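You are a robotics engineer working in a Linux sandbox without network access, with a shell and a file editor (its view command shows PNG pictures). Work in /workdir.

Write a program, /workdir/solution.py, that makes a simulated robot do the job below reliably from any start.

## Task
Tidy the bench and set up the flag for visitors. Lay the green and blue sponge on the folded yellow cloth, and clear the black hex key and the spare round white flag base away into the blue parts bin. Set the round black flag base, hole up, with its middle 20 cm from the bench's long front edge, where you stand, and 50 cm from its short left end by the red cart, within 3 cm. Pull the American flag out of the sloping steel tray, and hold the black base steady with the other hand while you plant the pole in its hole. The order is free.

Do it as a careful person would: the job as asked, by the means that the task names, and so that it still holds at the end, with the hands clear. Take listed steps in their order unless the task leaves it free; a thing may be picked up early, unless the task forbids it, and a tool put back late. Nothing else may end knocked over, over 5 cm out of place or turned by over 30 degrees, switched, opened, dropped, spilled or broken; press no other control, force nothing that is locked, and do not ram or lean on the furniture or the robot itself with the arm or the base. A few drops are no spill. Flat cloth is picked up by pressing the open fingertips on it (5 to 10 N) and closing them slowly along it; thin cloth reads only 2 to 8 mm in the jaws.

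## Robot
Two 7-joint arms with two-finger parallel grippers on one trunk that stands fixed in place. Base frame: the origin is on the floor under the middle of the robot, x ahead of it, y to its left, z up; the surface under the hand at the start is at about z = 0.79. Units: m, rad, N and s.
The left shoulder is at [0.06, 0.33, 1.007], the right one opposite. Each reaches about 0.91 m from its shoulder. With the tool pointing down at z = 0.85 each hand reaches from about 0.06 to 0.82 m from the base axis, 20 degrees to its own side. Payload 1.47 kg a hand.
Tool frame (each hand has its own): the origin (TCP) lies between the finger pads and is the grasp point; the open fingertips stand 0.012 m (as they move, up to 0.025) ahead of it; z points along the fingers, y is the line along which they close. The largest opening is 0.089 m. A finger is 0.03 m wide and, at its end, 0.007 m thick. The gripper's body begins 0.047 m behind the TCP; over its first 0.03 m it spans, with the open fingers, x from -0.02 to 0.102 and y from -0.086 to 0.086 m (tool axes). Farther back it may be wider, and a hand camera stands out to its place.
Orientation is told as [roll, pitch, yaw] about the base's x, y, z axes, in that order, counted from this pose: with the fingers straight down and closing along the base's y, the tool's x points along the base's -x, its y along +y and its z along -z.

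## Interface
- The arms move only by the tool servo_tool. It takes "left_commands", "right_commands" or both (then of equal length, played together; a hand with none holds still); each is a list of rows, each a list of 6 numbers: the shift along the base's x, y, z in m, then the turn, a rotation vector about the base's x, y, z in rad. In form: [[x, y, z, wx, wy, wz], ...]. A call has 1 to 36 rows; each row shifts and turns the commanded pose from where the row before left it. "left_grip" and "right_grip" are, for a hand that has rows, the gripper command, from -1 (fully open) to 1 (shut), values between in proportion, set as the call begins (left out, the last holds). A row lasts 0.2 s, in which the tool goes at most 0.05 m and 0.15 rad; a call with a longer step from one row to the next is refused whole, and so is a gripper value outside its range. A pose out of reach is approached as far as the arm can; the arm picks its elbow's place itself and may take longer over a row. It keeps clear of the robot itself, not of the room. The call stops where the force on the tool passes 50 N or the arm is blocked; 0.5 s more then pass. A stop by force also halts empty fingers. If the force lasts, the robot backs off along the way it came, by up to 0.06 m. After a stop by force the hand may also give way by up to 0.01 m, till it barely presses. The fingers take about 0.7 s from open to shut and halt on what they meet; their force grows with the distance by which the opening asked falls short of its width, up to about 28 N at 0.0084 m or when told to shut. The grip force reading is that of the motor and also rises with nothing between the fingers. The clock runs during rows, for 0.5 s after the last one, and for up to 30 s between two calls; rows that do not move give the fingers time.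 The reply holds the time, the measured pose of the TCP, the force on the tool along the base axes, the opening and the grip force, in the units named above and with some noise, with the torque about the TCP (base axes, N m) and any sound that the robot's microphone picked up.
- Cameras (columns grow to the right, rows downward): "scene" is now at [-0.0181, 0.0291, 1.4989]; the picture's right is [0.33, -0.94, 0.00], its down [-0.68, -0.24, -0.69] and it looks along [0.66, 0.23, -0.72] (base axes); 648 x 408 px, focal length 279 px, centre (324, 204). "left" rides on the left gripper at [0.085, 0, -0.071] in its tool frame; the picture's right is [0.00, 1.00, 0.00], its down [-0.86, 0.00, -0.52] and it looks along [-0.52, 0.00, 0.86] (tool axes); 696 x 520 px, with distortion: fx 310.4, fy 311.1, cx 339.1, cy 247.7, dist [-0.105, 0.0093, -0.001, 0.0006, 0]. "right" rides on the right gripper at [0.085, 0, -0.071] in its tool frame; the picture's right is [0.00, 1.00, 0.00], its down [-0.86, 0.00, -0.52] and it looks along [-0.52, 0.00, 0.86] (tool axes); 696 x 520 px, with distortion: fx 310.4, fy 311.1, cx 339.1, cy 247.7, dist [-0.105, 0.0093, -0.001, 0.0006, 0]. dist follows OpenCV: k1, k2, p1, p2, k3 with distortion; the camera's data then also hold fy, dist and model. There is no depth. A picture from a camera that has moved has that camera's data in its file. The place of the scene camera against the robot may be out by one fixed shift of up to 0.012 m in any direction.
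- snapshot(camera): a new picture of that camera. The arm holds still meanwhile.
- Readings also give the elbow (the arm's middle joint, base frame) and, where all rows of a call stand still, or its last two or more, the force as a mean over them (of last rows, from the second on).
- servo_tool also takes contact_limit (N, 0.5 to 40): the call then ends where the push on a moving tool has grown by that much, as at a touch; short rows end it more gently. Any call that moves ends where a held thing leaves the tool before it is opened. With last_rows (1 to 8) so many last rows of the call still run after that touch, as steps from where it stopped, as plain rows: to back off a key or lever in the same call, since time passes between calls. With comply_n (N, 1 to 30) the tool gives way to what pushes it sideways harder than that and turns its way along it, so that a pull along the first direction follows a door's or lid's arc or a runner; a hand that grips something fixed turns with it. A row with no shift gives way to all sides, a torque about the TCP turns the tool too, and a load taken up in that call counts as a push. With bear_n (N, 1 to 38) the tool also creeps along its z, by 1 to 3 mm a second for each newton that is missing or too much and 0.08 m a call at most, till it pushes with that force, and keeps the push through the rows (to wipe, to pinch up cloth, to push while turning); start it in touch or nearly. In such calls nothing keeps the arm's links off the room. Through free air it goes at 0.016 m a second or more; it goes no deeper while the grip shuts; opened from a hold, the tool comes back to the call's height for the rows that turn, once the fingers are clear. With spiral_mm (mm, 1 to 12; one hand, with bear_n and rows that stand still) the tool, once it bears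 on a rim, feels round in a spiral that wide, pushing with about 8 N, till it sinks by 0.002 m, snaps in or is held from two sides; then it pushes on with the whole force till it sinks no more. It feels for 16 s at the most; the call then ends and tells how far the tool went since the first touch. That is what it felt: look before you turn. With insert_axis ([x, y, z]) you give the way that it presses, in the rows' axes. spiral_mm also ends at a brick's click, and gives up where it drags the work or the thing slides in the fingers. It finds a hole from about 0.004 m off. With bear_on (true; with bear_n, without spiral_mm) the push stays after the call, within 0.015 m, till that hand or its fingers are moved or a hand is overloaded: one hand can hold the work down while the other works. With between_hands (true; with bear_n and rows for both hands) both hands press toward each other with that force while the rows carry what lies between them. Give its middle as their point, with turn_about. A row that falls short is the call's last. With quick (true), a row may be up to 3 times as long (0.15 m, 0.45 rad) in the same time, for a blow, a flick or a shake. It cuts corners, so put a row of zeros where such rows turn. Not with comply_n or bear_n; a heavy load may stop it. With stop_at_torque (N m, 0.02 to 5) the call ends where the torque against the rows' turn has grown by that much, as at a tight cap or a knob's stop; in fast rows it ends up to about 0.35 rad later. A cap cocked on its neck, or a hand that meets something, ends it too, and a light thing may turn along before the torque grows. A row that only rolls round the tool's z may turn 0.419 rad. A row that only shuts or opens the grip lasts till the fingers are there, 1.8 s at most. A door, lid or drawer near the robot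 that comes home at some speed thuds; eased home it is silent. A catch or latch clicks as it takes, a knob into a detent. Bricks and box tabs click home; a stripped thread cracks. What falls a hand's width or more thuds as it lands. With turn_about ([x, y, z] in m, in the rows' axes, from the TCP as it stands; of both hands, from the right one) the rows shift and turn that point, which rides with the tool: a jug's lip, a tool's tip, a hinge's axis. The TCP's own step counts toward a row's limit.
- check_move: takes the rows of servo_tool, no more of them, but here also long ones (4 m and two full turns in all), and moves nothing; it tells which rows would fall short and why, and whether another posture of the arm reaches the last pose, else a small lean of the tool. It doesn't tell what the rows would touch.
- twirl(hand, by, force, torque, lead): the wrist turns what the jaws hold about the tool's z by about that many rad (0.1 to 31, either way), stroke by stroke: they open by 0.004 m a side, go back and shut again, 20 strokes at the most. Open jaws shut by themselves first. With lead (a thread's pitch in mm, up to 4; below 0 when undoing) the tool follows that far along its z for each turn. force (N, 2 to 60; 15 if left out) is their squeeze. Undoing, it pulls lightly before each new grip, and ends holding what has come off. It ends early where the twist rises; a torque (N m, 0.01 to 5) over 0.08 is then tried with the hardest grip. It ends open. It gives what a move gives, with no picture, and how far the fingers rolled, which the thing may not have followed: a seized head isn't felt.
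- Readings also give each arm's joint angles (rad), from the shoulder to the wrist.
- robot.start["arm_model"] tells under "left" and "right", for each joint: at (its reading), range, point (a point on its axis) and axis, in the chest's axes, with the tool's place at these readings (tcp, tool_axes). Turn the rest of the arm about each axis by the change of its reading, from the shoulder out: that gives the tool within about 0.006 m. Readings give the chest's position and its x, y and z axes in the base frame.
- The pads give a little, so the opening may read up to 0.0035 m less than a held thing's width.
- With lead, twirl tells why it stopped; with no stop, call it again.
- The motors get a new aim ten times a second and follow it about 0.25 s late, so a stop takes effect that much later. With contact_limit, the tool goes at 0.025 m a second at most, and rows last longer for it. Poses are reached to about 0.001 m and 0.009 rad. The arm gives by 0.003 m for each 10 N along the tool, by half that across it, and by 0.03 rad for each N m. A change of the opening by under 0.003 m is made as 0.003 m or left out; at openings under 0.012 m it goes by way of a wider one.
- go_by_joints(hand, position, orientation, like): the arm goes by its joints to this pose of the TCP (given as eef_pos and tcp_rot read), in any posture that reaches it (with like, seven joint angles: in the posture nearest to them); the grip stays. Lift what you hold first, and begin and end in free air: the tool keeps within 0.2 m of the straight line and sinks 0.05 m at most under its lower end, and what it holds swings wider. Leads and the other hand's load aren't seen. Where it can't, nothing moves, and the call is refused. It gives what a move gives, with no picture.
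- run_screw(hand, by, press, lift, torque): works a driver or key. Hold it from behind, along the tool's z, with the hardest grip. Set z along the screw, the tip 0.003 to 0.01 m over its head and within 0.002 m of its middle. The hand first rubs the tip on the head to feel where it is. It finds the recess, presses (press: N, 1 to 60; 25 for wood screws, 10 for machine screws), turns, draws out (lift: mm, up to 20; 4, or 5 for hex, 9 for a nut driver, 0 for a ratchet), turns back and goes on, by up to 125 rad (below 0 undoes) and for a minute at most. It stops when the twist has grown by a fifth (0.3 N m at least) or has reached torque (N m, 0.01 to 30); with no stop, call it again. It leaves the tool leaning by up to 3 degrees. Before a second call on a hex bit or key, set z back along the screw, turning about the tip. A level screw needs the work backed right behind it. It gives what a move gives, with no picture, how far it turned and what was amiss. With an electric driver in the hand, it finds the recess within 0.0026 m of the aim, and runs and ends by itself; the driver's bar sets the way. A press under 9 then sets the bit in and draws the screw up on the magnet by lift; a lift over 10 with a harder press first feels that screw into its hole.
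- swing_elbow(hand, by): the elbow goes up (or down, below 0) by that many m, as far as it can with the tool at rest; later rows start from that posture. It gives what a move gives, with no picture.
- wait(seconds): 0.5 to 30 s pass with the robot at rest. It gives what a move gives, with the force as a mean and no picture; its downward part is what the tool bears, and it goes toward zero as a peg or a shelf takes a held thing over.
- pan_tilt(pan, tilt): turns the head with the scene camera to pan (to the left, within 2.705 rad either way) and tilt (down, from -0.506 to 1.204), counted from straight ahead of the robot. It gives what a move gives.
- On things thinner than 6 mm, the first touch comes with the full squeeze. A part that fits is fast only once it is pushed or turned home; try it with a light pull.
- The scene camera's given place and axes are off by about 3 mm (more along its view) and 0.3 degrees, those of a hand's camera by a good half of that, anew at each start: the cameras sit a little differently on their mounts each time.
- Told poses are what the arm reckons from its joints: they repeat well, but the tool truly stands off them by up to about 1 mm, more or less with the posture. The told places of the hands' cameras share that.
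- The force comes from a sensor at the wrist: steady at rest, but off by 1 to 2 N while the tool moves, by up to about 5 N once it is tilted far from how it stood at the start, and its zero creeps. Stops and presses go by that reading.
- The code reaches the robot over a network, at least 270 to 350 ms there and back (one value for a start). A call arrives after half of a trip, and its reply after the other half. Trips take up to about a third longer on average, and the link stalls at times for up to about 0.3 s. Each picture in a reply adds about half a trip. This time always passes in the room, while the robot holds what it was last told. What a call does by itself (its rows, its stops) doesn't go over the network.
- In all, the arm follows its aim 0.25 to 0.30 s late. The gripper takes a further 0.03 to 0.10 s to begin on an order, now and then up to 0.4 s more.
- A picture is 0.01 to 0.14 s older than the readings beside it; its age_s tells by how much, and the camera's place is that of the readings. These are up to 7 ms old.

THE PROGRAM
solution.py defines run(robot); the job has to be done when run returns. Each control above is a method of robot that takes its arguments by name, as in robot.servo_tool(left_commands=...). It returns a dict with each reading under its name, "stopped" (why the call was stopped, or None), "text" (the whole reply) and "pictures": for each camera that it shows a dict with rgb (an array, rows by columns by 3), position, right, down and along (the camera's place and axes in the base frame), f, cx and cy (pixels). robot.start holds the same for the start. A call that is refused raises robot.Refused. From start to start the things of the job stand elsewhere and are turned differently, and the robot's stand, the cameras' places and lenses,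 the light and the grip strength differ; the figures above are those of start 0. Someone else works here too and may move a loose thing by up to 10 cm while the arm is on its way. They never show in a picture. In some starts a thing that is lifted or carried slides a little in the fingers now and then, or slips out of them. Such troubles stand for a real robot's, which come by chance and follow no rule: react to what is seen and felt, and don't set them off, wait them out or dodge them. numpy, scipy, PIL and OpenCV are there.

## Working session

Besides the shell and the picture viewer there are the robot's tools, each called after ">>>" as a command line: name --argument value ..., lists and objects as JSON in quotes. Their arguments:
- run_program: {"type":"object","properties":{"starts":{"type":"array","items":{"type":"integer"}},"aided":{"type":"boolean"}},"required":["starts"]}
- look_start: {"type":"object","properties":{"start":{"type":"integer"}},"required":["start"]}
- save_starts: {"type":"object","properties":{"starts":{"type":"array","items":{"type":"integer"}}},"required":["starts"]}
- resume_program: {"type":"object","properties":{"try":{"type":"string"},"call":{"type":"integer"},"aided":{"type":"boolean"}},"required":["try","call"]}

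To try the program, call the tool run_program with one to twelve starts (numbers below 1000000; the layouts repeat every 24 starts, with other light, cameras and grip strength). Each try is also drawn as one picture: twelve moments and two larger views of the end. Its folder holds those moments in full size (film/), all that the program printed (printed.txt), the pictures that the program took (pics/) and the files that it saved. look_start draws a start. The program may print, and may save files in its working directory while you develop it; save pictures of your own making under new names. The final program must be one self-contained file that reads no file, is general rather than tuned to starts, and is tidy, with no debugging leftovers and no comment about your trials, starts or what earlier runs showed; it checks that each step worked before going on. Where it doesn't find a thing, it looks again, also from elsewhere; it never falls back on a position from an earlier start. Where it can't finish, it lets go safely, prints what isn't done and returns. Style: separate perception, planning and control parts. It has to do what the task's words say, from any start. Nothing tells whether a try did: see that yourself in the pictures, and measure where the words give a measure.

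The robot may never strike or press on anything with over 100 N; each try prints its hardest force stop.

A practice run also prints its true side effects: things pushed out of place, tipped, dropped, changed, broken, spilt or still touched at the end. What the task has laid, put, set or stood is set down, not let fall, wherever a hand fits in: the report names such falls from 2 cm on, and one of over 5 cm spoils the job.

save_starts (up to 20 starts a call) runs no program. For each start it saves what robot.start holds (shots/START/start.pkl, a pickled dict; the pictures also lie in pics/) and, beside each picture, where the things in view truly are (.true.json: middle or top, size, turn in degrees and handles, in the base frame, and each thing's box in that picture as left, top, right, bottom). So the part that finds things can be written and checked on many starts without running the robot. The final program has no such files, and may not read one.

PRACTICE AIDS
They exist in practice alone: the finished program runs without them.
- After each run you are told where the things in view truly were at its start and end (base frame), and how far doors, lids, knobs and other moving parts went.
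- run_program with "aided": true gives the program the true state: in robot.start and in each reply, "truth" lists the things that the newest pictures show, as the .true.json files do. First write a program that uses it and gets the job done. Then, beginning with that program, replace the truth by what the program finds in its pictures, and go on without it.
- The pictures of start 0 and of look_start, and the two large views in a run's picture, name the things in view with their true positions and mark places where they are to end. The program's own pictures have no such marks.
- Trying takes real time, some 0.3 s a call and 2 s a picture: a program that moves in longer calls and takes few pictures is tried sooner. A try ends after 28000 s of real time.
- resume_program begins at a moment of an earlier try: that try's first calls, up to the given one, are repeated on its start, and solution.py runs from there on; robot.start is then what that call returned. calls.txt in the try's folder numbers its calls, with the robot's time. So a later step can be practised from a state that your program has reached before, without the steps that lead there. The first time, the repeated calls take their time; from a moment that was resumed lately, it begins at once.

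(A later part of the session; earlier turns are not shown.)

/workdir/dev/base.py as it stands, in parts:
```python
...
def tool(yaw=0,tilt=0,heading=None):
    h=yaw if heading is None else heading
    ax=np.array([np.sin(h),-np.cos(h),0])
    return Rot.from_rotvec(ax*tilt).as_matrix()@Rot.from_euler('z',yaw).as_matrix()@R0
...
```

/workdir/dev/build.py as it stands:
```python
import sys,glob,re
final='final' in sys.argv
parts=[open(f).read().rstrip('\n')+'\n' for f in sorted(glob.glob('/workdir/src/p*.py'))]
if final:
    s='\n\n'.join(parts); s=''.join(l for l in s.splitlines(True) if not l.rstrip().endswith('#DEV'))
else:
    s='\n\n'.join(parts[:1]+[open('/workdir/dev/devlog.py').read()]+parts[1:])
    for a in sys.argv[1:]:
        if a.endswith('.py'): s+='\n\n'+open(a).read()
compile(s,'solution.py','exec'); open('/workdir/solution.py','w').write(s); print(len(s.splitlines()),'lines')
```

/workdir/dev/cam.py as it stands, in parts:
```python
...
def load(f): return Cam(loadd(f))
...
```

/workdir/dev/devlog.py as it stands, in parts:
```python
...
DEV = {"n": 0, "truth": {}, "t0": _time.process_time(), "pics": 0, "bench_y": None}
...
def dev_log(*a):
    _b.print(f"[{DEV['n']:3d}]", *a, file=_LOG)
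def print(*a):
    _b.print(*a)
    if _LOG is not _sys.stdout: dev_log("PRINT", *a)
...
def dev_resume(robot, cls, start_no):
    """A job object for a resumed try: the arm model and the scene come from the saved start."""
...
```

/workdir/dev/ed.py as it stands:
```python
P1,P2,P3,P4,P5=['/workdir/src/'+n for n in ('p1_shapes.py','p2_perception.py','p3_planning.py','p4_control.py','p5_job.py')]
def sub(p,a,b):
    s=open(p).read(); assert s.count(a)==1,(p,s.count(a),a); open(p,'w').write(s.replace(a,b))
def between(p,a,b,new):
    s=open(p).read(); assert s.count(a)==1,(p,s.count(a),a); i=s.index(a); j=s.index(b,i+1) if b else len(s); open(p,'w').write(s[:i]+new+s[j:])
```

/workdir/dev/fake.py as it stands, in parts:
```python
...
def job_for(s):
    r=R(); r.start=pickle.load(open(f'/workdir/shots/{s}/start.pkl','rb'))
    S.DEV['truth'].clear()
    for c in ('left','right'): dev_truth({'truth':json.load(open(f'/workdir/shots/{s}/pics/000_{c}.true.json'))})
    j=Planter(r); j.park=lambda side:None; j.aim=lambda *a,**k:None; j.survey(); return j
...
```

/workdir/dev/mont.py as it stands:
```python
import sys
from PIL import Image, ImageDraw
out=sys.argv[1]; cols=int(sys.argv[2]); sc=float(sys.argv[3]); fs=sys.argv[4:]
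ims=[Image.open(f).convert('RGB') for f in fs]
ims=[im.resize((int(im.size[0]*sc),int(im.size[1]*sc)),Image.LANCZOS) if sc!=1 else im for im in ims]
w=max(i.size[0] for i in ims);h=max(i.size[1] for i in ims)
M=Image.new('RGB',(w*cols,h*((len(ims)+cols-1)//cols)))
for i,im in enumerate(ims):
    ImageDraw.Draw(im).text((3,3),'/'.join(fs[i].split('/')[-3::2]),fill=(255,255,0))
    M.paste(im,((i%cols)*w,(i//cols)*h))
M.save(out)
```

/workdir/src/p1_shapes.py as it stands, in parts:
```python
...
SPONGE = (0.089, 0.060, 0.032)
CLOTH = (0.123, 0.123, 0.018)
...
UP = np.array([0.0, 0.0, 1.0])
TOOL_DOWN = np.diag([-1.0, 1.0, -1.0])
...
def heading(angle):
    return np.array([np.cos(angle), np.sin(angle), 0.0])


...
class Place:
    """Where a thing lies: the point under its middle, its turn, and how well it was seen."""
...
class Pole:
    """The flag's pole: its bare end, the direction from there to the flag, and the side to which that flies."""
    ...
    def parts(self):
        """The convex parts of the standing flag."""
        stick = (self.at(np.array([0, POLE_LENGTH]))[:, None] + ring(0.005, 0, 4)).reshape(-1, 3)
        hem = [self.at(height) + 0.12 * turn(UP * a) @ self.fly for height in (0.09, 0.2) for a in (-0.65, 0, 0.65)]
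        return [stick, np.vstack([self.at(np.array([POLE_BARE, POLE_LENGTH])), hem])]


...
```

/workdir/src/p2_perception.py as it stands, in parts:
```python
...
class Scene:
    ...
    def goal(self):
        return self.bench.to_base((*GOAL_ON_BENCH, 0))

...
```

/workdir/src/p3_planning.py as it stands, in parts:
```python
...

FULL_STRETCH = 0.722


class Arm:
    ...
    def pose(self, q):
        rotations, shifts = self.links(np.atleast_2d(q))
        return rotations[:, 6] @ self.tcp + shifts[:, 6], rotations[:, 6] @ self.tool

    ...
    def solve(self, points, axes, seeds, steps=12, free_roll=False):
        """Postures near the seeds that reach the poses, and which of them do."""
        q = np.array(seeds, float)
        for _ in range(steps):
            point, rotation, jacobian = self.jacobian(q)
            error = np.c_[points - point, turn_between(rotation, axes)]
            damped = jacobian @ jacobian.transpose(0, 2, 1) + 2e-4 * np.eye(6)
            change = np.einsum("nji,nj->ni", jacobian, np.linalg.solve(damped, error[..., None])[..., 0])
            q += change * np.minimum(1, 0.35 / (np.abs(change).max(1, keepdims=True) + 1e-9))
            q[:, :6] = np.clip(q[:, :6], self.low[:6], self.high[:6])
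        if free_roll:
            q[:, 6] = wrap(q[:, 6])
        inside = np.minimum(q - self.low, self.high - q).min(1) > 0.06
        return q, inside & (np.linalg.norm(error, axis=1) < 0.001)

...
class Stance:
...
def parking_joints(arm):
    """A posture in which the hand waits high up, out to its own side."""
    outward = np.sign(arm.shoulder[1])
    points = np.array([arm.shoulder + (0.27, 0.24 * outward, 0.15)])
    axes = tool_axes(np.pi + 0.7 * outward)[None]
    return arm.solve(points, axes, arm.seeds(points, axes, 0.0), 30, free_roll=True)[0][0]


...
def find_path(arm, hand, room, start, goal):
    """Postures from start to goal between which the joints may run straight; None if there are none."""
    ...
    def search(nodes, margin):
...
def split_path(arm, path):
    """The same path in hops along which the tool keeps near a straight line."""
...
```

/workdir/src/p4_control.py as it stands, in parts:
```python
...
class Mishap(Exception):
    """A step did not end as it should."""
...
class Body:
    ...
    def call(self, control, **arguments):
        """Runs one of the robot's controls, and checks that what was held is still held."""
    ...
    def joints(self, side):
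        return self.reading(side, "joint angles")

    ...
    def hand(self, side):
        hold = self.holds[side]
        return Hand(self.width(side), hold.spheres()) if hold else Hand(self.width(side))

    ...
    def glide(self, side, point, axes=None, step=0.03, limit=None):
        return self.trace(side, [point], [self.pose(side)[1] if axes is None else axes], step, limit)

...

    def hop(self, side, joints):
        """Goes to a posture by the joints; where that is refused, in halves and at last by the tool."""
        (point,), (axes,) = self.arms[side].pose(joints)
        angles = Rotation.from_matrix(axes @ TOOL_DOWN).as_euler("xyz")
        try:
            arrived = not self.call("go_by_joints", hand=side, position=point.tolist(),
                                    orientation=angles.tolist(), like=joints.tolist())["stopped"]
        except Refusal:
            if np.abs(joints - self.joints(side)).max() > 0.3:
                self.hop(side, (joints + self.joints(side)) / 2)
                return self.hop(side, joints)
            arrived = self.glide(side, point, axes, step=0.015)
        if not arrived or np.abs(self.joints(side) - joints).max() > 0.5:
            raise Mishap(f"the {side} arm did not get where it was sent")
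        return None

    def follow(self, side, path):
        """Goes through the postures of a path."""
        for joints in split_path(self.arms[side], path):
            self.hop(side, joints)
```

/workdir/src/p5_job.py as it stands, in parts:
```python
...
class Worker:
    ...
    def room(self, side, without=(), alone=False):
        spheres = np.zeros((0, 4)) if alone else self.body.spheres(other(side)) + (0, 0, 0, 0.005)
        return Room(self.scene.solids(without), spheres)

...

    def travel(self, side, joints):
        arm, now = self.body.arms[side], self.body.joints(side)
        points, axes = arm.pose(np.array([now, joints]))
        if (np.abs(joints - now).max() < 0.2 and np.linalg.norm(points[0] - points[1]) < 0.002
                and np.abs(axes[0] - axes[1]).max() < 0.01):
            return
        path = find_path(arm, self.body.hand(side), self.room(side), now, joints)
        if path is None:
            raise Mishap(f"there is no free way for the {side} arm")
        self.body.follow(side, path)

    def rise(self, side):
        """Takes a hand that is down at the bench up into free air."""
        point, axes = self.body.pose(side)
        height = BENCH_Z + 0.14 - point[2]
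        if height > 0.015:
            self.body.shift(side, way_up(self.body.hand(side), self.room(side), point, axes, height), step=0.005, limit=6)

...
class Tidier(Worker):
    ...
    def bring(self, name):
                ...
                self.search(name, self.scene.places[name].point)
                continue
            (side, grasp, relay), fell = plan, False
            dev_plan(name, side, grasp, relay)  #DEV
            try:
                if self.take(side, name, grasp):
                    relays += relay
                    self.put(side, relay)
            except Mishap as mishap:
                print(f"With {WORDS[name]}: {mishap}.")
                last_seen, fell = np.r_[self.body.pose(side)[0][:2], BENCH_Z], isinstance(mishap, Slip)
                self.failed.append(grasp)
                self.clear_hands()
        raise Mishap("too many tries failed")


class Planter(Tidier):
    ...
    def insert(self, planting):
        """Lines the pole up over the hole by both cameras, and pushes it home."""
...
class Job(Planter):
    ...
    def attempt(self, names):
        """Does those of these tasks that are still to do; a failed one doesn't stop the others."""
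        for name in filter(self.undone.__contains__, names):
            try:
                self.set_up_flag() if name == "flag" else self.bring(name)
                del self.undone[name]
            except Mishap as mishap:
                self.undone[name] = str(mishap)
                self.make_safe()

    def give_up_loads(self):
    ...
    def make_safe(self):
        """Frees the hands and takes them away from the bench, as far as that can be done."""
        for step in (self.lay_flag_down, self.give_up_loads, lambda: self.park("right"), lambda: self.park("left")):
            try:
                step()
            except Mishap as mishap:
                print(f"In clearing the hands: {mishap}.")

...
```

```bash
cd /workdir; dev/lg.sh 033_start53 200 | head -120; cat dev/lg.sh; tail -12 runs/033_start53/log.txt | cut -c1-250
```

```text
[  3] seen bin [0.3324 0.2381 0.79  ] yaw 69 q 0.96 None err [-5.6 -0.9] tyaw 159.0 tilt 0
[  3] seen flag [0.6973 0.4292 0.79  ] yaw 91 q 0.91 1 err [  1.3 -38.8] tyaw -179.0 tilt 90
[  6] pole line rival 0.0161 0.0727 0.63 seen 0.115 off 0.0023 slope -0.012
[  6] pole lying [0.6993 0.3293 0.7925] [-0.0199  0.9998  0.    ] centre [0.6965 0.4682 0.7925] truth ([0.696, 0.468, 0.793], 90) [0.463, 0.189, 0.797]
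[  6] flag relay (np.float64(3.698033612426351), 'left')
[ 11] seen flag [0.6953 0.4272 0.79  ] yaw 91 q 0.86 1 err [ -0.7 -40.8] tyaw -179.0 tilt 90
[ 14] rate flag 1.0
[ 18] PLAN flag low left  cost 0.49 [ 0.4038 -0.0806  0.8192] z [ 0.    0.53 -0.85] q [ 0.7   0.73  0.52  1.17 -0.56  1.85 -0.39]
[ 21] arrived at [ 0.87  0.75  0.2   1.32 -0.4   1.59 -0.43]
[ 24] set down at 0.0
[ 28] seen flag [ 0.4026 -0.0071  0.79  ] yaw 90 q 0.89 1 err [ -1.4 -41.1] tyaw -179.0 tilt 90
[ 33] pole line rival 0.0073 0.0524 0.46 seen 0.115 off -0.0005 slope -0.007
[ 38] pole line rival 0.0071 0.0511 0.44 seen 0.115 off 0.0002 slope -0.009
[ 38] tip 0.58 0.003 00000000000000000000000000000000000002255555555555555555555555555555555555
[ 38] pole lying [ 0.4027 -0.1033  0.7918] [0.0022 1.     0.0018] centre [0.403  0.0357 0.792 ] truth ([0.404, 0.034, 0.793], 90) [0.463, 0.189, 0.797]
[ 38] PLAN flag left  cost 2.33 [0.4026 0.0008 0.8195] z [ 0.   -0.67 -0.74] q [ 2.01 -0.7  -1.42  2.53 -0.18  0.33 -0.92]
[ 41] seen flag [ 0.4031 -0.0051  0.79  ] yaw 90 q 0.90 1 err [ -0.9 -39.1] tyaw -179.0 tilt 90
[ 44] rate flag 1.0
[ 49] PLAN steady right  cost 0.19 [0.4703 0.1781 0.837 ] z [-0.56  0.47 -0.68] q [0.48 0.94 0.12 0.94 0.68 1.56 1.16]
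[ 49] PLAN plant left  cost 1.67 [0.4436 0.1713 0.9048] z [ 0.7   0.25 -0.67] q [ 1.53 -0.66 -0.45  2.67 -1.17  1.32 -1.16]
[ 56] seen black [0.4625 0.1906 0.79  ] yaw 0 q 0.64 None err [-0.5  1.6] tyaw -105.0 tilt 0
[ 59] pole line rival 0.0054 0.0444 0.67 seen 0.066 off 0.0015 slope -0.008
[ 59] pole line rival 0.0 0.0398 0.6 seen 0.066 off -0.0003 slope 0.001
[ 59] tip 0.74 0.0025 00000000000000000000000000000000000000377777777777777777777777777777777777
[ 59] pole held [0.4664 0.1823 0.8849] [ 0.0062 -0.0115  0.9999] centre [0.4673 0.1807 1.0239] truth ([0.467, 0.18, 1.021], 1) [0.463, 0.189, 0.797]
[ 64] base in sight 0.75
[ 64] base line 0.0018 peak 2.53
[ 64] base line 0.0121 peak 2.64
[ 64] base line -0.0002 peak 1.43
[ 64] base line -0.0002 peak 2.23
[ 64] seen black [0.4561 0.1879 0.79  ] yaw 0 q 1.00 None err [-0.9  0.9] tyaw -120.0 tilt 0
[ 68] pole line rival 0.0012 0.0439 0.67 seen 0.066 off -0.0003 slope 0.003
[ 68] pole line rival 0.0 0.0328 0.67 seen 0.049 off 0.0008 slope -0.001
[ 68] pole held [0.4553 0.1863 0.8329] [-0.0056  0.006   1.    ] centre [0.4545 0.1872 0.9719] truth ([0.455, 0.186, 0.969], 1) [0.457, 0.187, 0.797]
[ 70] tap [-2.7989  1.9861  3.0334]
[ 73] tap [ 3.2607 -2.1845  2.7283]
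[ 76] tap [-0.532  -0.3261 -3.4921]
[ 77] depth 0.0237499617721445 True
[ 89] pole line rival 0.0095 0.0405 0.35 seen 0.115 off 0.0038 slope 0.024
[ 93] pole line rival 0.0 0.0497 0.43 seen 0.115 off 0.0044 slope 0.042
[ 93] pole standing [0.4583 0.1877 0.801 ] [-0.0148  0.0462  0.9988] centre [0.4563 0.1941 0.9398] truth ([0.456, 0.193, 0.937], 3) [0.457, 0.187, 0.797]
[ 94] PRINT In clearing the hands: the left arm did not get where it was sent.
[ 94] PRINT {}
#!/bin/bash
# short log of a run folder (default: newest)
d=${1:-$(ls -d /workdir/runs/* | tail -1)}; [ -d "$d" ] || d=$(ls -d /workdir/runs/$1* | tail -1)
grep -vE "^\[ *[0-9]+\] +(servo|go_by|snap|wait)|^\[  0\] seen|route" $d/log.txt | sed -E 's/ x \[[^]]*\] back \[[^]]*\]//' | cut -c1-${2:-190}
[ 88]    go_by l  p [0.3439 0.292  0.9873] w 0.0339 gf 0.1 F [0.1 0.  0.3] t 472.3 cpu 24  
[ 89]    snap left
[ 89] pole line rival 0.0095 0.0405 0.35 seen 0.115 off 0.0038 slope 0.024
[ 90]    go_by l  p [0.2112 0.2883 1.0225] w 0.0339 gf 0.1 F [ 0.3 -0.3  0.5] t 475.8 cpu 26  
[ 91]    go_by l  p [0.2304 0.2451 1.0808] w 0.0339 gf 0.1 F [ 0.4 -0.4  0.9] t 480.1 cpu 26  
[ 92]    go_by l  p [0.3196 0.201  1.0093] w 0.0339 gf 0.1 F [ 0.3 -0.3  0.8] t 481.8 cpu 26  
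[ 93]    snap left
[ 93] pole line rival 0.0 0.0497 0.43 seen 0.115 off 0.0044 slope 0.042
[ 93] pole standing [0.4583 0.1877 0.801 ] [-0.0148  0.0462  0.9988] centre [0.4563 0.1941 0.9398] truth ([0.456, 0.193, 0.937], 3) [0.457, 0.187, 0.797]
[ 94]    go_by l  p [0.2305 0.2464 1.0802] w 0.0339 gf 0.1 F [ 0.  -0.3  0.4] t 486.1 cpu 26  
[ 94] PRINT In clearing the hands: the left arm did not get where it was sent.
[ 94] PRINT {}
```

View /workdir/runs/033_start53/film.png

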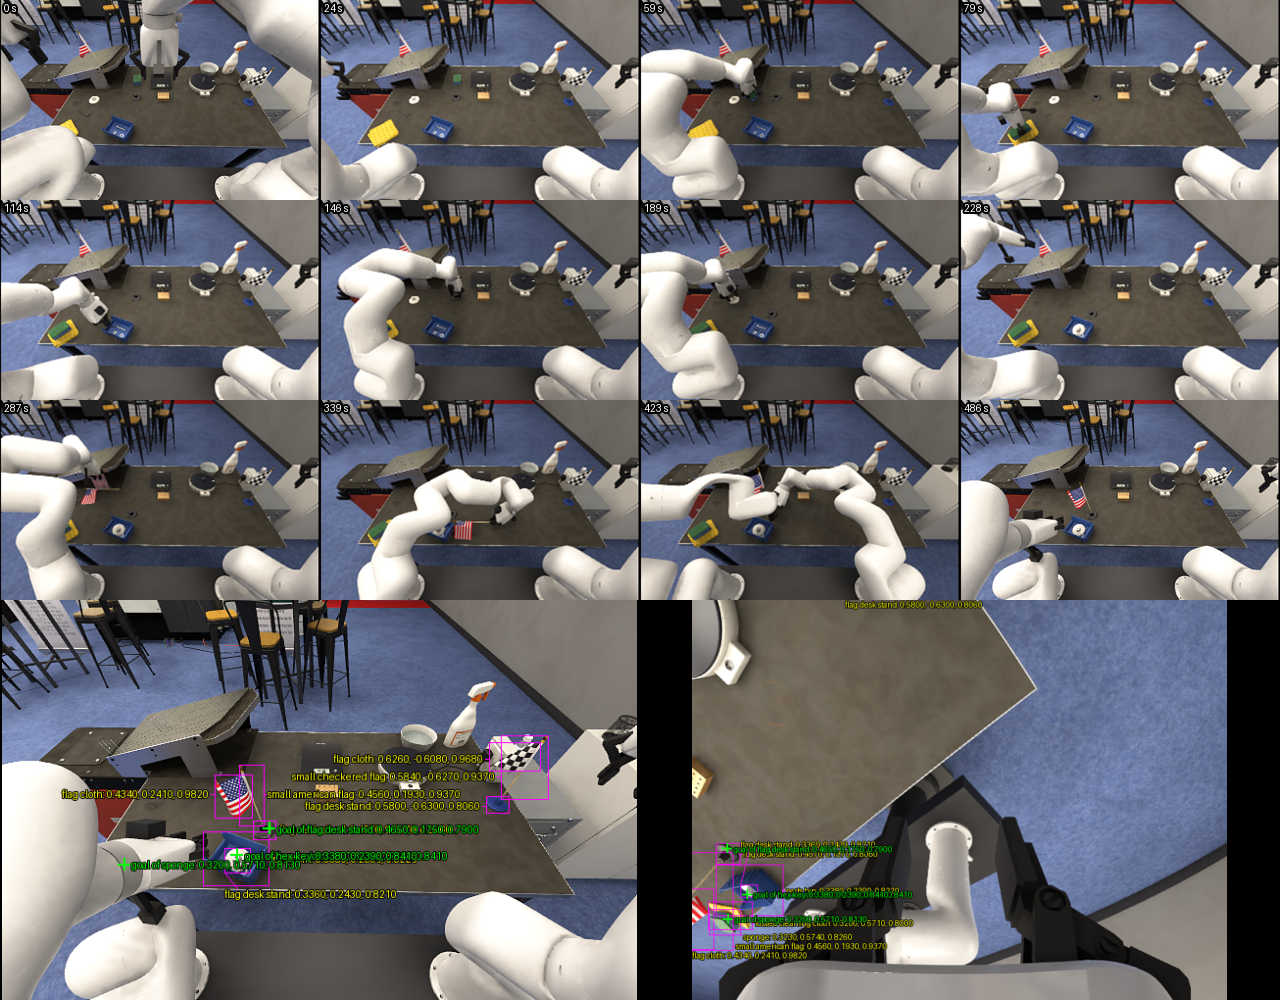

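```bash
cd /workdir; cat > /tmp/t.py <<'EOF'
import sys,pickle; sys.path.insert(0,'/workdir/dev')
from fake import *
j=job_for(5)
for n in (89,93):
    st=pickle.load(open(f'runs/033_start53/state_{n:03d}.pkl','rb')); print(n, st['readings']['left_joint angles'], st['readings']['left_eef_pos'])
j.body.readings=st['readings']
j.scene.places.pop('key',None); j.scene.places.pop('white',None)
j.scene.flag_solids=Pole(np.array([.458,.188,.8]),UP,heading(1.5)).parts()
arm=j.body.arms['left']; print(arm.low,arm.high)
p=find_path(arm,j.body.hand('left'),j.room('left'),j.body.joints('left'),parking_joints(arm))
for q in p: print(q.round(2),arm.pose(q)[0])
print('hops')
for q in split_path(arm,p): print(q.round(2),arm.pose(q)[0])
EOF
python3 /tmp/t.py | grep -v '^\[  0'; grep -n "go_by l" runs/033_start53/log.txt | tail -12; grep -l "did not get where" runs/0[2-3]*/printed.txt; grep -c REFUSED runs/03[12]*/log.txt
```

```text
89 [-0.384, -1.201, -0.051, 3.079, 0.972, 1.045, 1.557] [0.3439, 0.292, 0.9873]
93 [0.923, -1.347, -0.168, 3.033, -0.829, 0.967, -2.087] [0.3196, 0.201, 1.0093]
[-3.0543 -2.0246 -3.0543 -0.0524 -3.0543 -1.6581 -3.0543] [3.0543 2.0595 3.0543 3.1591 3.0543 3.1067 3.0543]
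[ 0.92 -1.35 -0.17  3.03 -0.83  0.97 -2.09] [[0.3199 0.2016 1.01  ]]
[ 0.97 -1.29 -0.12  2.83 -0.74  1.1  -2.16] [[0.3199 0.2016 1.08  ]]
[-0.73 -0.35 -0.    1.84  0.    1.65 -0.03] [[0.3299 0.57   1.1571]]
hops
[ 0.97 -1.29 -0.12  2.83 -0.74  1.1  -2.16] [[0.3199 0.2016 1.08  ]]
[-0.73 -0.35 -0.    1.84  0.    1.65 -0.03] [[0.3299 0.57   1.1571]]
58:[ 36]    go_by l  p [0.4809 0.3044 1.0613] w 0.018 gf 0.2 F [-0.1 -0.2  0.3] t 359.6 cpu 15  
59:[ 37]    go_by l  p [ 0.3439 -0.0191  0.9638] w 0.018 gf 0.1 F [ 0.3 -0.8 -0.1] t 361.8 cpu 15  
66:[ 40]    go_by l  p [0.4028 0.0009 0.9298] w 0.0261 gf 0.1 F [ 0.2 -0.1  0.3] t 369.7 cpu 17  
80:[ 50]    go_by l  p [0.333  0.0982 1.0113] w 0.0049 gf 25.9 F [-0.1 -0.3  0. ] t 396.4 cpu 21  
81:[ 51]    go_by l  p [0.3634 0.1426 0.9896] w 0.0049 gf 26.3 F [ 0.  -0.7  0.2] t 397.8 cpu 21  
132:[ 84]    go_by l  p [0.3628 0.1416 1.1496] w 0.0339 gf 0.0 F [ 0.2 -0.2  0.5] t 460.0 cpu 24  
133:[ 85]    go_by l  p [0.3297 0.5702 1.1569] w 0.0339 gf 0.1 F [ 0.1 -0.2 -0.1] t 463.4 cpu 24  
136:[ 88]    go_by l  p [0.3439 0.292  0.9873] w 0.0339 gf 0.1 F [0.1 0.  0.3] t 472.3 cpu 24  
139:[ 90]    go_by l  p [0.2112 0.2883 1.0225] w 0.0339 gf 0.1 F [ 0.3 -0.3  0.5] t 475.8 cpu 26  
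140:[ 91]    go_by l  p [0.2304 0.2451 1.0808] w 0.0339 gf 0.1 F [ 0.4 -0.4  0.9] t 480.1 cpu 26  
141:[ 92]    go_by l  p [0.3196 0.201  1.0093] w 0.0339 gf 0.1 F [ 0.3 -0.3  0.8] t 481.8 cpu 26  
145:[ 94]    go_by l  p [0.2305 0.2464 1.0802] w 0.0339 gf 0.1 F [ 0.  -0.3  0.4] t 486.1 cpu 26  
runs/033_start53/printed.txt
runs/031_start24/log.txt:2
runs/031_start25/log.txt:0
runs/031_start26/log.txt:0
runs/031_start27/log.txt:0
runs/031_start28/log.txt:0
runs/031_start29/log.txt:0
runs/031_start30/log.txt:0
runs/031_start31/log.txt:2
runs/031_start32/log.txt:0
runs/031_start33/log.txt:0
runs/031_start34/log.txt:0
runs/031_start35/log.txt:0
runs/032_start27/log.txt:0
runs/032_start31/log.txt:2
runs/032_start33/log.txt:0
runs/032_start34/log.txt:0
runs/032_start48/log.txt:2
runs/032_start49/log.txt:0
runs/032_start50/log.txt:0
runs/032_start51/log.txt:0
runs/032_start52/log.txt:0
runs/032_start53/log.txt:0
runs/032_start56/log.txt:0
runs/032_start58/log.txt:0
```

```bash
cd /workdir; cat > /tmp/t.py <<'EOF'
import glob,re,pickle,numpy as np
v=[]
for f in glob.glob('runs/03[0-3]*/log.txt')+glob.glob('runs/02[2-9]*/log.txt'):
    for l in open(f):
        m=re.search(r'PLAN (\S+ \S+).* q \[([^\]]*)\]',l)
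        if m: v.append((float(m.group(2).split()[3]),m.group(1),f))
v.sort(reverse=True); print(len(v)); [print(x) for x in v[:14]]
w=[]
for f in glob.glob('runs/03[0-3]*/state_*.pkl'):
    r=pickle.load(open(f,'rb'))['readings']
    for s in ('left','right'): w.append((r[s+'_joint angles'][3],s,f))
w.sort(reverse=True); print(len(w), sum(x[0]>2.94 for x in w)); [print(x) for x in w[:60:3]]
EOF
python3 /tmp/t.py; grep -h REFUSED runs/03[12]*/log.txt | cut -c1-260
```

```text
418
(2.77, 'plant left', 'runs/031_start26/log.txt')
(2.76, 'plant left', 'runs/032_start50/log.txt')
(2.73, 'plant left', 'runs/029_start9/log.txt')
(2.72, 'plant left', 'runs/032_start53/log.txt')
(2.69, 'plant left', 'runs/031_start29/log.txt')
(2.67, 'plant left', 'runs/033_start53/log.txt')
(2.67, 'plant left', 'runs/032_start33/log.txt')
(2.67, 'plant left', 'runs/031_start33/log.txt')
(2.67, 'plant left', 'runs/029_start9/log.txt')
(2.67, 'plant left', 'runs/029_start9/log.txt')
(2.67, 'plant left', 'runs/022_start11/log.txt')
(2.66, 'plant left', 'runs/031_start35/log.txt')
(2.66, 'plant left', 'runs/022_start9/log.txt')
(2.62, 'key low', 'runs/032_start27/log.txt')
1668 4
(3.079, 'left', 'runs/033_start53/state_089.pkl')
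(2.972, 'left', 'runs/032_start50/state_157.pkl')
(2.876, 'left', 'runs/032_start50/state_160.pkl')
(2.803, 'left', 'runs/031_start26/state_119.pkl')
(2.793, 'left', 'runs/031_start24/state_133.pkl')
(2.772, 'left', 'runs/032_start50/state_136.pkl')
(2.765, 'left', 'runs/031_start26/state_115.pkl')
(2.761, 'left', 'runs/032_start50/state_124.pkl')
(2.759, 'left', 'runs/031_start28/state_136.pkl')
(2.737, 'left', 'runs/031_start26/state_109.pkl')
(2.731, 'left', 'runs/032_start50/state_126.pkl')
(2.726, 'right', 'runs/031_start31/state_133.pkl')
(2.7, 'left', 'runs/033_start53/state_067.pkl')
(2.697, 'left', 'runs/031_start29/state_041.pkl')
(2.688, 'left', 'runs/032_start50/state_099.pkl')
(2.684, 'left', 'runs/031_start29/state_110.pkl')
(2.676, 'left', 'runs/031_start33/state_107.pkl')
(2.669, 'left', 'runs/032_start33/state_099.pkl')
(2.66, 'left', 'runs/031_start27/state_014.pkl')
(2.658, 'left', 'runs/031_start35/state_096.pkl')
[ 97] REFUSED go_by_joints it found no way there; nothing moved
[ 97] REFUSED go_by_joints it found no way there; nothing moved
[ 90] REFUSED go_by_joints it found no way there; nothing moved
[ 90] REFUSED go_by_joints it found no way there; nothing moved
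[ 90] REFUSED go_by_joints it found no way there; nothing moved
[ 90] REFUSED go_by_joints it found no way there; nothing moved
[ 88] REFUSED go_by_joints it found no way there; nothing moved
[ 88] REFUSED go_by_joints it found no way there; nothing moved
```

```bash
cd /workdir; cat > /tmp/e.py <<'EOF'
import sys; sys.path.insert(0,'/workdir/dev')
from ed import *
sub(P3,'''        inside = np.minimum(q - self.low, self.high - q).min(1) > 0.06
''','''        inside = (np.minimum(q - self.low, self.high - q).min(1) > 0.06) & (q[:, 3] < FULL_FOLD)
''')
sub(P3,'''FULL_STRETCH = 0.722
''','''FULL_STRETCH, FULL_FOLD = 0.722, 2.92
''')
between(P4,'''    def hop(self, side, joints):''',None,'''    def hop(self, side, joints):
        """Goes to a posture by the joints; where that is refused, in halves and at last by the tool.
        False if the arm reaches the pose in another posture."""
        (point,), (axes,) = self.arms[side].pose(joints)
        angles = Rotation.from_matrix(axes @ TOOL_DOWN).as_euler("xyz")
        try:
            arrived = not self.call("go_by_joints", hand=side, position=point.tolist(),
                                    orientation=angles.tolist(), like=joints.tolist())["stopped"]
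        except Refusal:
            if np.abs(joints - self.joints(side)).max() > 0.3:
                return self.hop(side, (joints + self.joints(side)) / 2) and self.hop(side, joints)
            arrived = self.glide(side, point, axes, step=0.015)
        if not arrived:
            raise Mishap(f"the {side} arm was stopped on its way")
        return np.abs(self.joints(side) - joints).max() < 0.5

    def follow(self, side, path):
        """Goes through the postures of a path. False as soon as the arm strays from them."""
        return all(self.hop(side, joints) for joints in split_path(self.arms[side], path))
''')
between(P5,'''    def travel(self, side, joints):''','''    def rise(self, side):''','''    def travel(self, side, joints):
        """Takes an arm to a posture by a free way, which is planned anew if the arm strays from it."""
        body, arm = self.body, self.body.arms[side]
        for _ in range(3):
            points, axes = arm.pose(np.array([body.joints(side), joints]))
            if (np.abs(joints - body.joints(side)).max() < 0.2 and np.linalg.norm(points[0] - points[1]) < 0.002
                    and np.abs(axes[0] - axes[1]).max() < 0.01):
                return
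            path = find_path(arm, body.hand(side), self.room(side), body.joints(side), joints)
            if path is None:
                raise Mishap(f"there is no free way for the {side} arm")
            if body.follow(side, path):
                return
            dev_log("ASTRAY", body.joints(side), path)  #DEV
        raise Mishap(f"the {side} arm did not get where it was sent")

''')
sub(P5,'''                del self.undone[name]
            except Mishap as mishap:
                self.undone[name] = str(mishap)
''','''                del self.undone[name]
            except Exception as trouble:
                dev_trace(trouble)  #DEV
                self.undone[name] = str(trouble)
''')
sub(P5,'''                step()
            except Mishap as mishap:
                print(f"In clearing the hands: {mishap}.")
''','''                step()
            except Exception as trouble:
                dev_trace(trouble)  #DEV
                print(f"In clearing the hands: {trouble}.")
''')
sub(P5,'''    except Mishap as mishap:
        print(f"Stopped: {mishap}.")
''','''    except Exception as trouble:
        dev_trace(trouble)  #DEV
        print(f"Stopped: {trouble}.")
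''')
EOF
python3 /tmp/e.py
cat >> dev/devlog.py <<'EOF'
def dev_trace(trouble):
    import traceback
    if not isinstance(trouble, Mishap): print("CRASH", traceback.format_exc())
EOF
cat > dev/exp11.py <<'EOF'
def run(robot):
    import json
    args = json.load(open("/workdir/dev/exp_args.json"))
    job = dev_resume(robot, Job, args["start"]); sc = job.scene
    sc.places.pop("key", None); sc.places.pop("white", None)
    sc.places["sponge"] = Place(sc.places["cloth"].point + UP * CLOTH[2], 0.0, 1.0, SPONGE)
    sc.places["black"] = Place(sc.goal())
    job.undone = {"flag": "no"}
    job.flag_left_tray = True; sc.flag_solids = []
    choose, state = job.choose, {"n": 0}
    def none_first(name, targets):
        state["n"] += 1
        return None if state["n"] == 1 else choose(name, targets)
    job.choose = none_first
    job.attempt(("flag",)); job.make_safe(); print(job.undone)
EOF
python3 dev/build.py dev/exp11.py
```

```text
2447 lines
```

>>> resume_program --try "032_start53" --call 100 --aided true

```text
start 53: the program ran to its end; ended at 885 s after 260 calls; force stops 0; side effects: none; picture: runs/034_start53/film.png
truly, at the start (base frame, m): sponge middle [0.801, 0.194, 0.806]; folded cleaning cloth middle [0.32, 0.571, 0.8], turned -135.0 degrees; flag desk stand middle [0.615, 0.18, 0.806], turned -90.0 degrees; demo bench top [0.64, -0.01, 0.79], turned -90.0 degrees; small american flag middle [0.728, 0.432, 1.081], turned 124.0 degrees; black stand's hole top [0.615, 0.18, 0.797], turned -90.0 degrees; flag desk stand middle [0.585, 0.483, 0.806], turned 170.0 degrees; parts bin middle [0.338, 0.239, 0.822], turned 159.0 degrees; hex key middle [0.475, 0.512, 0.792], turned -124.0 degrees
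truly, at the end (base frame, m): sponge middle [0.323, 0.574, 0.826]; folded cleaning cloth middle [0.32, 0.571, 0.8], turned -135.0 degrees; flag desk stand middle [0.471, 0.186, 0.806], turned -112.0 degrees; demo bench top [0.64, -0.01, 0.79], turned -90.0 degrees; small american flag middle [0.474, 0.18, 0.937], turned -23.0 degrees; black stand's hole top [0.471, 0.186, 0.797], turned -112.0 degrees; flag desk stand middle [0.343, 0.28, 0.819], turned 61.0 degrees; parts bin middle [0.341, 0.241, 0.822], turned 160.0 degrees; hex key middle [0.35, 0.231, 0.796], turned -113.0 degrees; small checkered flag middle [0.584, -0.627, 0.937], turned 90.0 degrees; flag cloth middle [0.626, -0.608, 0.968], its own corners [[0.585, -0.623, 0.949], [0.659, -0.585, 0.889], [0.666, -0.673, 0.94], [0.588, -0.62, 1.05]], 37% lying open; flag desk stand middle [0.58, -0.63, 0.806], turned -90.0 degrees
truly, parts that move: kitchen scale tare button slides from 0 (shut) to 2 (open) mm: -0 at the start, -0 to -0 on the way, -0 at the end; button slides from 0 (shut) to 2 (open) mm: -0 at the start, -0 to -0 on the way, -0 at the end; turntable plate turns from 0 (shut) to 360 (open) degrees: 0 at the start, 0 to 0 on the way, 0 at the end
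With the flag: the left hand lost what it held.
With the flag: the pole has shifted in the hand.
{}
```

```bash
cd /workdir; sed -n '/PLAN drag/,+22p' runs/034_start53/log.txt | cut -c1-200 | head -30; dev/lg.sh 034_start53 200 | grep -v "pole line\|base line\|rate \|tip 0\|arrived" | head -120
```

```text
[  6] PLAN drag left  cost 0.78 [0.6336 0.5261 0.8165] z [ 0.  0. -1.] x [-0.87  0.5   0.  ] back [0.   0.   0.11] q [-0.33  0.5   0.    1.49  0.    1.16  2.29]
[  7]    servo l {'left_grip': 1.0} p [0.6379 0.4163 0.9632] w 0.0 gf 23.1 F [ 0.2 -0.2  0.3] t 282.6 cpu 8  
[  8]    go_by l  p [0.6392 0.4598 0.9946] w 0.0 gf 22.3 F [ 0.2 -0.4  0. ] t 284.4 cpu 8  
[  9]    go_by l  p [0.6338 0.5266 0.9258] w 0.0 gf 22.4 F [ 0.2 -0.3  0.2] t 286.2 cpu 8  
[ 10]    servo l {'contact_limit': 4} p [0.6339 0.5259 0.8283] w 0.0 gf 22.8 F [ 0.3 -0.4  0.4] t 292.0 cpu 8  
[ 11]    servo l {'contact_limit': 4} p [0.6342 0.5268 0.8154] w 0.0 gf 22.7 F [ 0.3 -0.5  0.7] t 295.9 cpu 8 STOP stopped in row 15 (left hand): the force on the tool changed by as much as was asked;
[ 12]    servo l {'contact_limit': 15} p [0.5632 0.5248 0.8156] w 0.0 gf 23.3 F [ 0.3 -0.4 -0.2] t 300.5 cpu 8  
[ 13]    servo l {'left_grip': 0.55} p [0.5634 0.5247 0.8165] w 0.0197 gf 0.0 F [ 0.6 -0.3  2. ] t 302.4 cpu 8  
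[ 14]    servo l {'contact_limit': 6} p [0.5636 0.525  0.9281] w 0.02 gf 0.0 F [ 0.4 -0.4  0. ] t 307.8 cpu 8  
[ 15]    go_by l  p [0.5599 0.5317 1.058 ] w 0.02 gf 0.1 F [ 0.  -0.4  0.1] t 309.6 cpu 8  
[ 16]    snap left
[ 16] seen bin [0.3359 0.2342 0.79  ] yaw 69 q 0.91 None err [-2.1 -4.8] tyaw 159.0 tilt 0
[ 16] seen flag [0.6158 0.5782 0.79  ] yaw 108 q 0.89 -1 err [-27.2  97.2] tyaw -164.0 tilt 90
[ 17]    go_by l  p [0.6009 0.5628 0.9101] w 0.02 gf 0.0 F [ 0.4 -0.5 -0.1] t 314.8 cpu 10  
[ 18]    snap left
[ 18] pole line rival 0.003 0.0323 0.28 seen 0.115 off 0.0005 slope -0.036
[ 19]    go_by l  p [0.6146 0.5457 0.9781] w 0.02 gf 0.1 F [ 0.2 -0.4  0. ] t 317.9 cpu 10  
[ 20]    go_by l  p [0.6225 0.5564 0.9738] w 0.02 gf 0.2 F [ 0.1 -0.4  0.2] t 322.6 cpu 10  
[ 21]    snap left
[ 21] pole line rival 0.0026 0.0234 0.2 seen 0.115 off 0.0013 slope -0.036
[ 21] tip 0.61 -0.0545 .....666666666666666666666666666666666666665544444444444444443333334444433
[ 21] tip 0.61 -0.0545 66666666666666666666666666666666666666666666555432355555554212455555554444
[ 21] pole lying [0.6422 0.4819 0.7923] [-0.2745  0.9615  0.0123] centre [0.6041 0.6155 0.794 ] truth ([0.643, 0.481, 0.793], 90) [0.463, 0.189, 0.797]
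[  3] seen bin [0.3321 0.2379 0.79  ] yaw 69 q 0.96 None err [-5.9 -1.1] tyaw 159.0 tilt 0
[  3] seen flag [0.6963 0.4277 0.79  ] yaw 92 q 0.90 1 err [  0.3 -40.3] tyaw -179.0 tilt 90
[  6] pole lying [0.699  0.3278 0.7925] [-0.0274  0.9996  0.    ] centre [0.6952 0.4667 0.7925] truth ([0.696, 0.468, 0.793], 90) [0.463, 0.189, 0.797]
[  6] flag relay None
[  6] PLAN drag left  cost 0.78 [0.6336 0.5261 0.8165] z [ 0.  0. -1.] q [-0.33  0.5   0.    1.49  0.    1.16  2.29]
[ 16] seen bin [0.3359 0.2342 0.79  ] yaw 69 q 0.91 None err [-2.1 -4.8] tyaw 159.0 tilt 0
[ 16] seen flag [0.6158 0.5782 0.79  ] yaw 108 q 0.89 -1 err [-27.2  97.2] tyaw -164.0 tilt 90
[ 21] pole lying [0.6422 0.4819 0.7923] [-0.2745  0.9615  0.0123] centre [0.6041 0.6155 0.794 ] truth ([0.643, 0.481, 0.793], 90) [0.463, 0.189, 0.797]
[ 21] PLAN flag left  cost 3.07 [0.6133 0.5858 0.8195] z [ 0.21 -0.64 -0.74] q [-1.09  0.8   0.65  1.27  0.26  1.39 -1.89]
[ 26] seen flag None
[ 34] PLAN steady right  cost 0.19 [0.4703 0.1781 0.837 ] z [-0.56  0.47 -0.68] q [0.48 0.94 0.12 0.94 0.68 1.56 1.16]
[ 34] PLAN plant left  cost 2.87 [0.445  0.1664 0.9051] z [ 0.64  0.37 -0.67] q [ 1.18 -0.4  -0.13  2.53 -0.97  1.24 -1.11]
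[ 36] PRINT With the flag: the left hand lost what it held.
[ 39] seen flag None
[ 41] seen flag None
[ 43] seen flag [0.2988 0.0937 0.79  ] yaw 254 q 0.84 1 err [-79.2 -29.3] tyaw -29.0 tilt 43
[ 56] pole lying [0.3259 0.19   0.7925] [-0.2709 -0.9626  0.    ] centre [0.2882 0.0562 0.7925] truth ([0.285, 0.16, 0.871], 60) [0.463, 0.189, 0.797]
[ 56] PLAN flag left  cost 2.4 [0.2974 0.0887 0.82  ] z [ 0.15  0.54 -0.83] q [ 0.12  0.29  1.17  2.   -0.54  1.6   2.78]
[ 61] seen flag None
[ 61] seen flag None
[ 66] seen flag None
[ 70] seen flag None
[ 74] seen flag None
[ 76] seen flag None
[ 78] seen flag None
[ 81] seen flag None
[ 84] seen flag None
[ 87] seen flag None
[ 91] seen flag None
[ 95] seen flag None
[ 97] seen flag None
[ 99] seen flag None
[102] seen flag None
[105] seen flag None
[110] seen flag None
[114] seen flag None
[116] seen flag [0.2733 0.1397 0.79  ] yaw 233 q 0.88 1 err [-11.7 -20.3] tyaw 98.0 tilt 60
[130] pole lying [0.3331 0.2199 0.7925] [-0.5978 -0.8017  0.    ] centre [0.25   0.1085 0.7925] truth ([0.265, 0.182, 0.864], 61) [0.463, 0.189, 0.797]
[130] PLAN flag left  cost 2.47 [0.2627 0.1256 0.82  ] z [ 0.27  0.36 -0.89] q [ 1.55 -0.47 -0.4   2.57 -0.59  1.34  2.38]
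[133] seen flag None
[133] seen flag None
[135] seen flag None
[139] seen flag None
[143] seen flag None
[145] seen flag None
[147] seen flag None
[150] seen flag None
[154] seen flag None
[157] seen flag None
[161] seen bin [0.3361 0.2515 0.79  ] yaw 70 q 0.92 None err [-3.9 11.5] tyaw 160.0 tilt 0
[161] seen flag None
[165] seen flag None
[167] seen flag None
[169] seen flag None
[172] seen flag None
[175] seen flag None
[180] seen flag [0.2768 0.1717 0.79  ] yaw 222 q 0.75 -1 err [11.8 -9.3] tyaw -41.0 tilt 61
[186] pole lying [0.3474 0.2401 0.8096] [-0.7371 -0.5063  0.4476] centre [0.2449 0.1698 0.8718] truth ([0.265, 0.181, 0.864], 61) [0.463, 0.189, 0.797]
[186] PLAN flag left  cost 4.76 [0.262  0.1815 0.8809] z [ 0.22  0.15 -0.96] q [ 1.26 -0.9  -0.28  2.66 -0.49  1.42  1.78]
[189] seen flag None
[197] PLAN steady right  cost 0.32 [0.4665 0.1775 0.837 ] z [ 0.37  0.63 -0.68] q [ 0.07  0.33  0.88  2.34  0.34 -0.24  2.54]
[197] PLAN plant left  cost 1.47 [0.4623 0.1929 0.9201] z [ 0.37 -0.64 -0.67] q [ 0.83 -1.04 -0.95  2.75 -0.13  0.66  2.17]
[204] seen black None
[207] pole held [0.473  0.1774 0.86  ] [-0.0408  0.0488  0.998 ] centre [0.4674 0.1842 0.9987] truth ([0.467, 0.184, 0.997], 3) [0.463, 0.189, 0.797]
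[208] PRINT With the flag: the pole has shifted in the hand.
[208] PLAN steady right  cost 0.32 [0.4665 0.1775 0.837 ] z [ 0.37  0.63 -0.68] q [ 0.07  0.33  0.88  2.34  0.34 -0.24  2.54]
[208] PLAN plant left  cost 1.28 [0.4635 0.1883 0.943 ] z [ 0.35 -0.61 -0.71] q [ 0.76 -0.94 -0.79  2.68  0.01  0.73  2.16]
[217] seen black None
[220] pole held [0.4683 0.18   0.8815] [-0.004 -0.007  1.   ] centre [0.4677 0.179  1.0205] truth ([0.468, 0.18, 1.019], 0) [0.463, 0.189, 0.797]
[225] base in sight 0.75
[225] seen black [0.4721 0.186  0.79  ] yaw 0 q 1.00 None err [1.1 0. ] tyaw -111.0 tilt 0
[229] pole held [0.4723 0.1858 0.8328] [ 0.0044 -0.0055  1.    ] centre [0.4729 0.185  0.9718] truth ([0.473, 0.186, 0.971], 1) [0.471, 0.186, 0.798]
[231] tap [1.9337 4.5023 1.4425]
[234] tap [-2.0868 -3.2461  1.5176]
[237] tap [ 0.4988 -0.7193 -4.4413]
[238] depth 0.02414732610026049 True
[257] pole standing [0.4726 0.1863 0.7994] [ 0.0163 -0.0485  0.9987] centre [0.4749 0.1796 0.9382] truth ([0.474, 0.18, 0.937], 3) [0.471, 0.186, 0.797]
[260] PRINT {}
```

View /workdir/runs/034_start53/film.png

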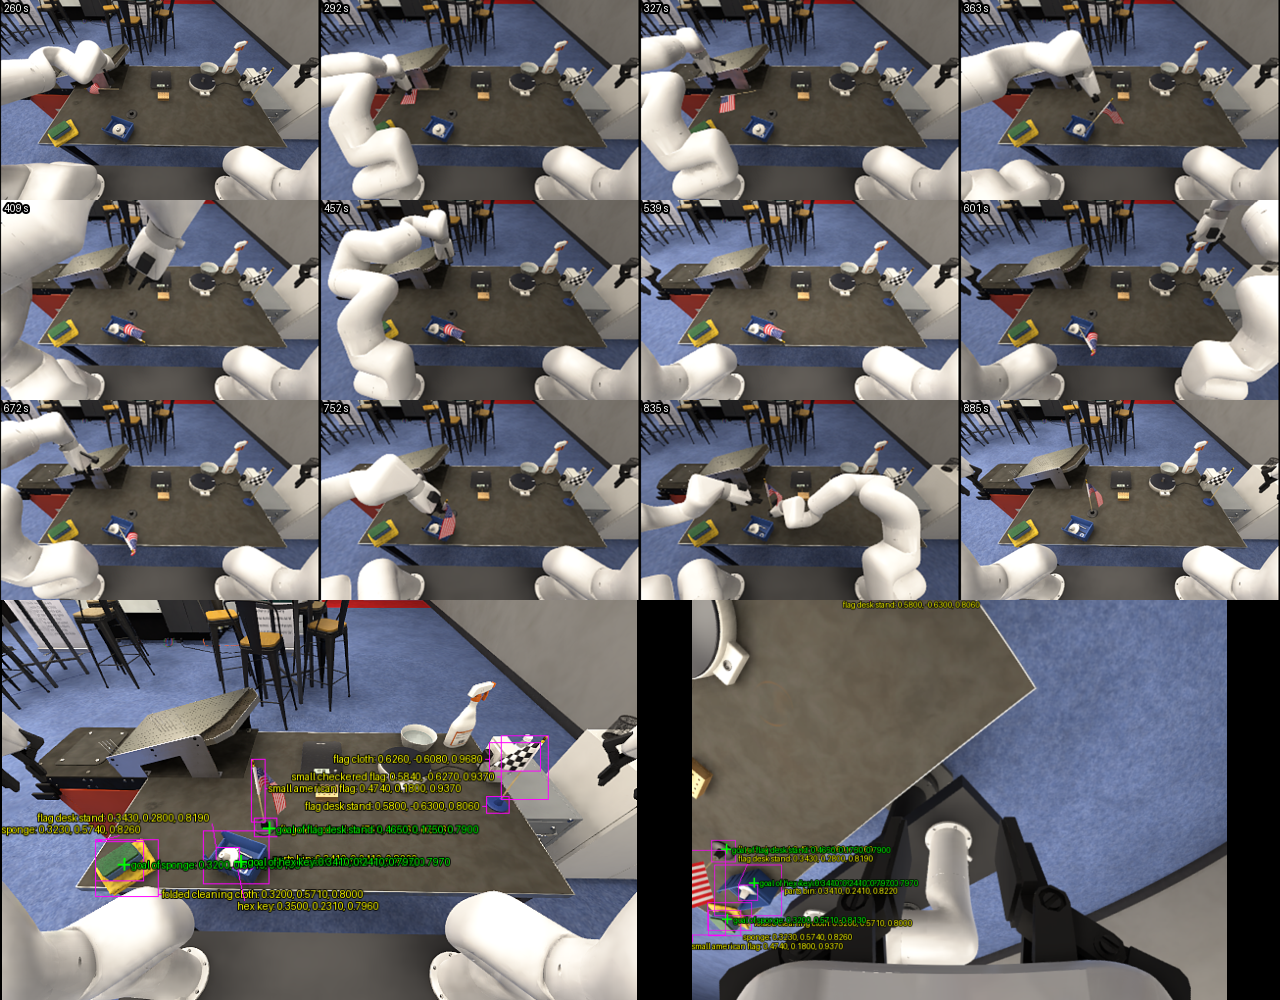

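```bash
cd /workdir; cat dev/t_flag.py dev/replay.py dev/show.py; python3 dev/show.py 034 0.66 3 16 18 21 26 39 41 43 61 66
```

```text
import sys; sys.path.insert(0,'/workdir/dev')
from replay import *
import builtins
run=sys.argv[1]; j=job_for(int(run.rstrip('/').split('start')[-1])%24); sel=set(map(int,sys.argv[2:]))
for n,s,p in snaps(run):
    if sel and n not in sel: continue
    v,cam,st=view_of(j,s,p); v=v.behind(j.scene.surrounds); out=[]
    for dz in (0,0.025,0.05):
        f=FINDERS['flag'].find(v,j.scene.bench,work_area(j.scene.bench),BENCH_Z+dz)
        out.append('None' if f is None else f'{f.point[:2].round(3)} y{np.degrees(f.yaw):4.0f} f{f.form:2d} q{f.quality:.2f}')
    builtins.print(n,cam,' | '.join(out),flush=True)
# rebuilds the views of a run from its pictures and states
import sys,pickle,glob,json,time,re
sys.path.insert(0,'/workdir'); sys.path.insert(0,'/workdir/dev'); import solution as S; from solution import *
from cam import loadd
from fake import job_for,R
def snaps(run):
    states=sorted(glob.glob(f'{run}/state_*.pkl')); pics=[p for p in sorted(glob.glob(f'{run}/pics/*.png')) if not p.split('/')[-1].startswith('000')]
    pics=pics[len(pics)-len(states):]
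    return [(int(re.findall(r'(\d+)\.pkl',s)[0]),s,p) for s,p in zip(states,pics)]
def view_of(j,s,p):
    st=pickle.load(open(s,'rb')); j.body.readings=st['readings']; dev_truth(st)
    cam=p.split('_')[-1][:-4]; return j.view(cam,loadd(p)),cam,st
if __name__=='__main__':
    run=sys.argv[1]; j=job_for(int(run.rstrip('/').split('start')[-1])%24); names=sys.argv[2].split(','); sel=set(map(int,sys.argv[3:]))
    for n,s,p in snaps(run):
        if sel and n not in sel: continue
        v,cam,st=view_of(j,s,p); S.DEV['n']=n
        for name in names:
            k=j.scene.places.get(name); t=time.time()
            f=FINDERS[name].find(j.scene.masked(name,v),j.scene.bench,around(k.point,.17) if k else work_area(j.scene.bench),BENCH_Z); dev_seen(j,name,f)
            if k: j.scene.is_gone(name,v)
# montage of a run's pictures by call number: show.py RUN scale cols n1 n2 ...
import sys,glob,re,subprocess
run=glob.glob(f'/workdir/runs/{int(sys.argv[1]):03d}_*')
run=[r for r in run if len(run)==1 or r.endswith('start'+sys.argv[2])][0]; args=sys.argv[3:] if len(glob.glob(f'/workdir/runs/{int(sys.argv[1]):03d}_*'))>1 else sys.argv[2:]
states=sorted(glob.glob(f'{run}/state_*.pkl')); pics=[p for p in sorted(glob.glob(f'{run}/pics/*.png'),key=lambda p:int(p.split('/')[-1].split('_')[0])) if not p.split('/')[-1].startswith('000')]
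pics=pics[len(pics)-len(states):]; m={int(re.findall(r'(\d+)\.pkl',s)[0]):p for s,p in zip(states,pics)}
fs=[m[int(n)] for n in args[2:]]; print(fs)
subprocess.run(['python3','/workdir/dev/mont.py','/tmp/m.png',args[1],args[0]]+fs)
['/workdir/runs/034_start53/pics/147_left.png', '/workdir/runs/034_start53/pics/149_left.png', '/workdir/runs/034_start53/pics/152_left.png', '/workdir/runs/034_start53/pics/158_left.png', '/workdir/runs/034_start53/pics/173_left.png', '/workdir/runs/034_start53/pics/175_left.png', '/workdir/runs/034_start53/pics/177_left.png', '/workdir/runs/034_start53/pics/197_left.png', '/workdir/runs/034_start53/pics/202_left.png']
```

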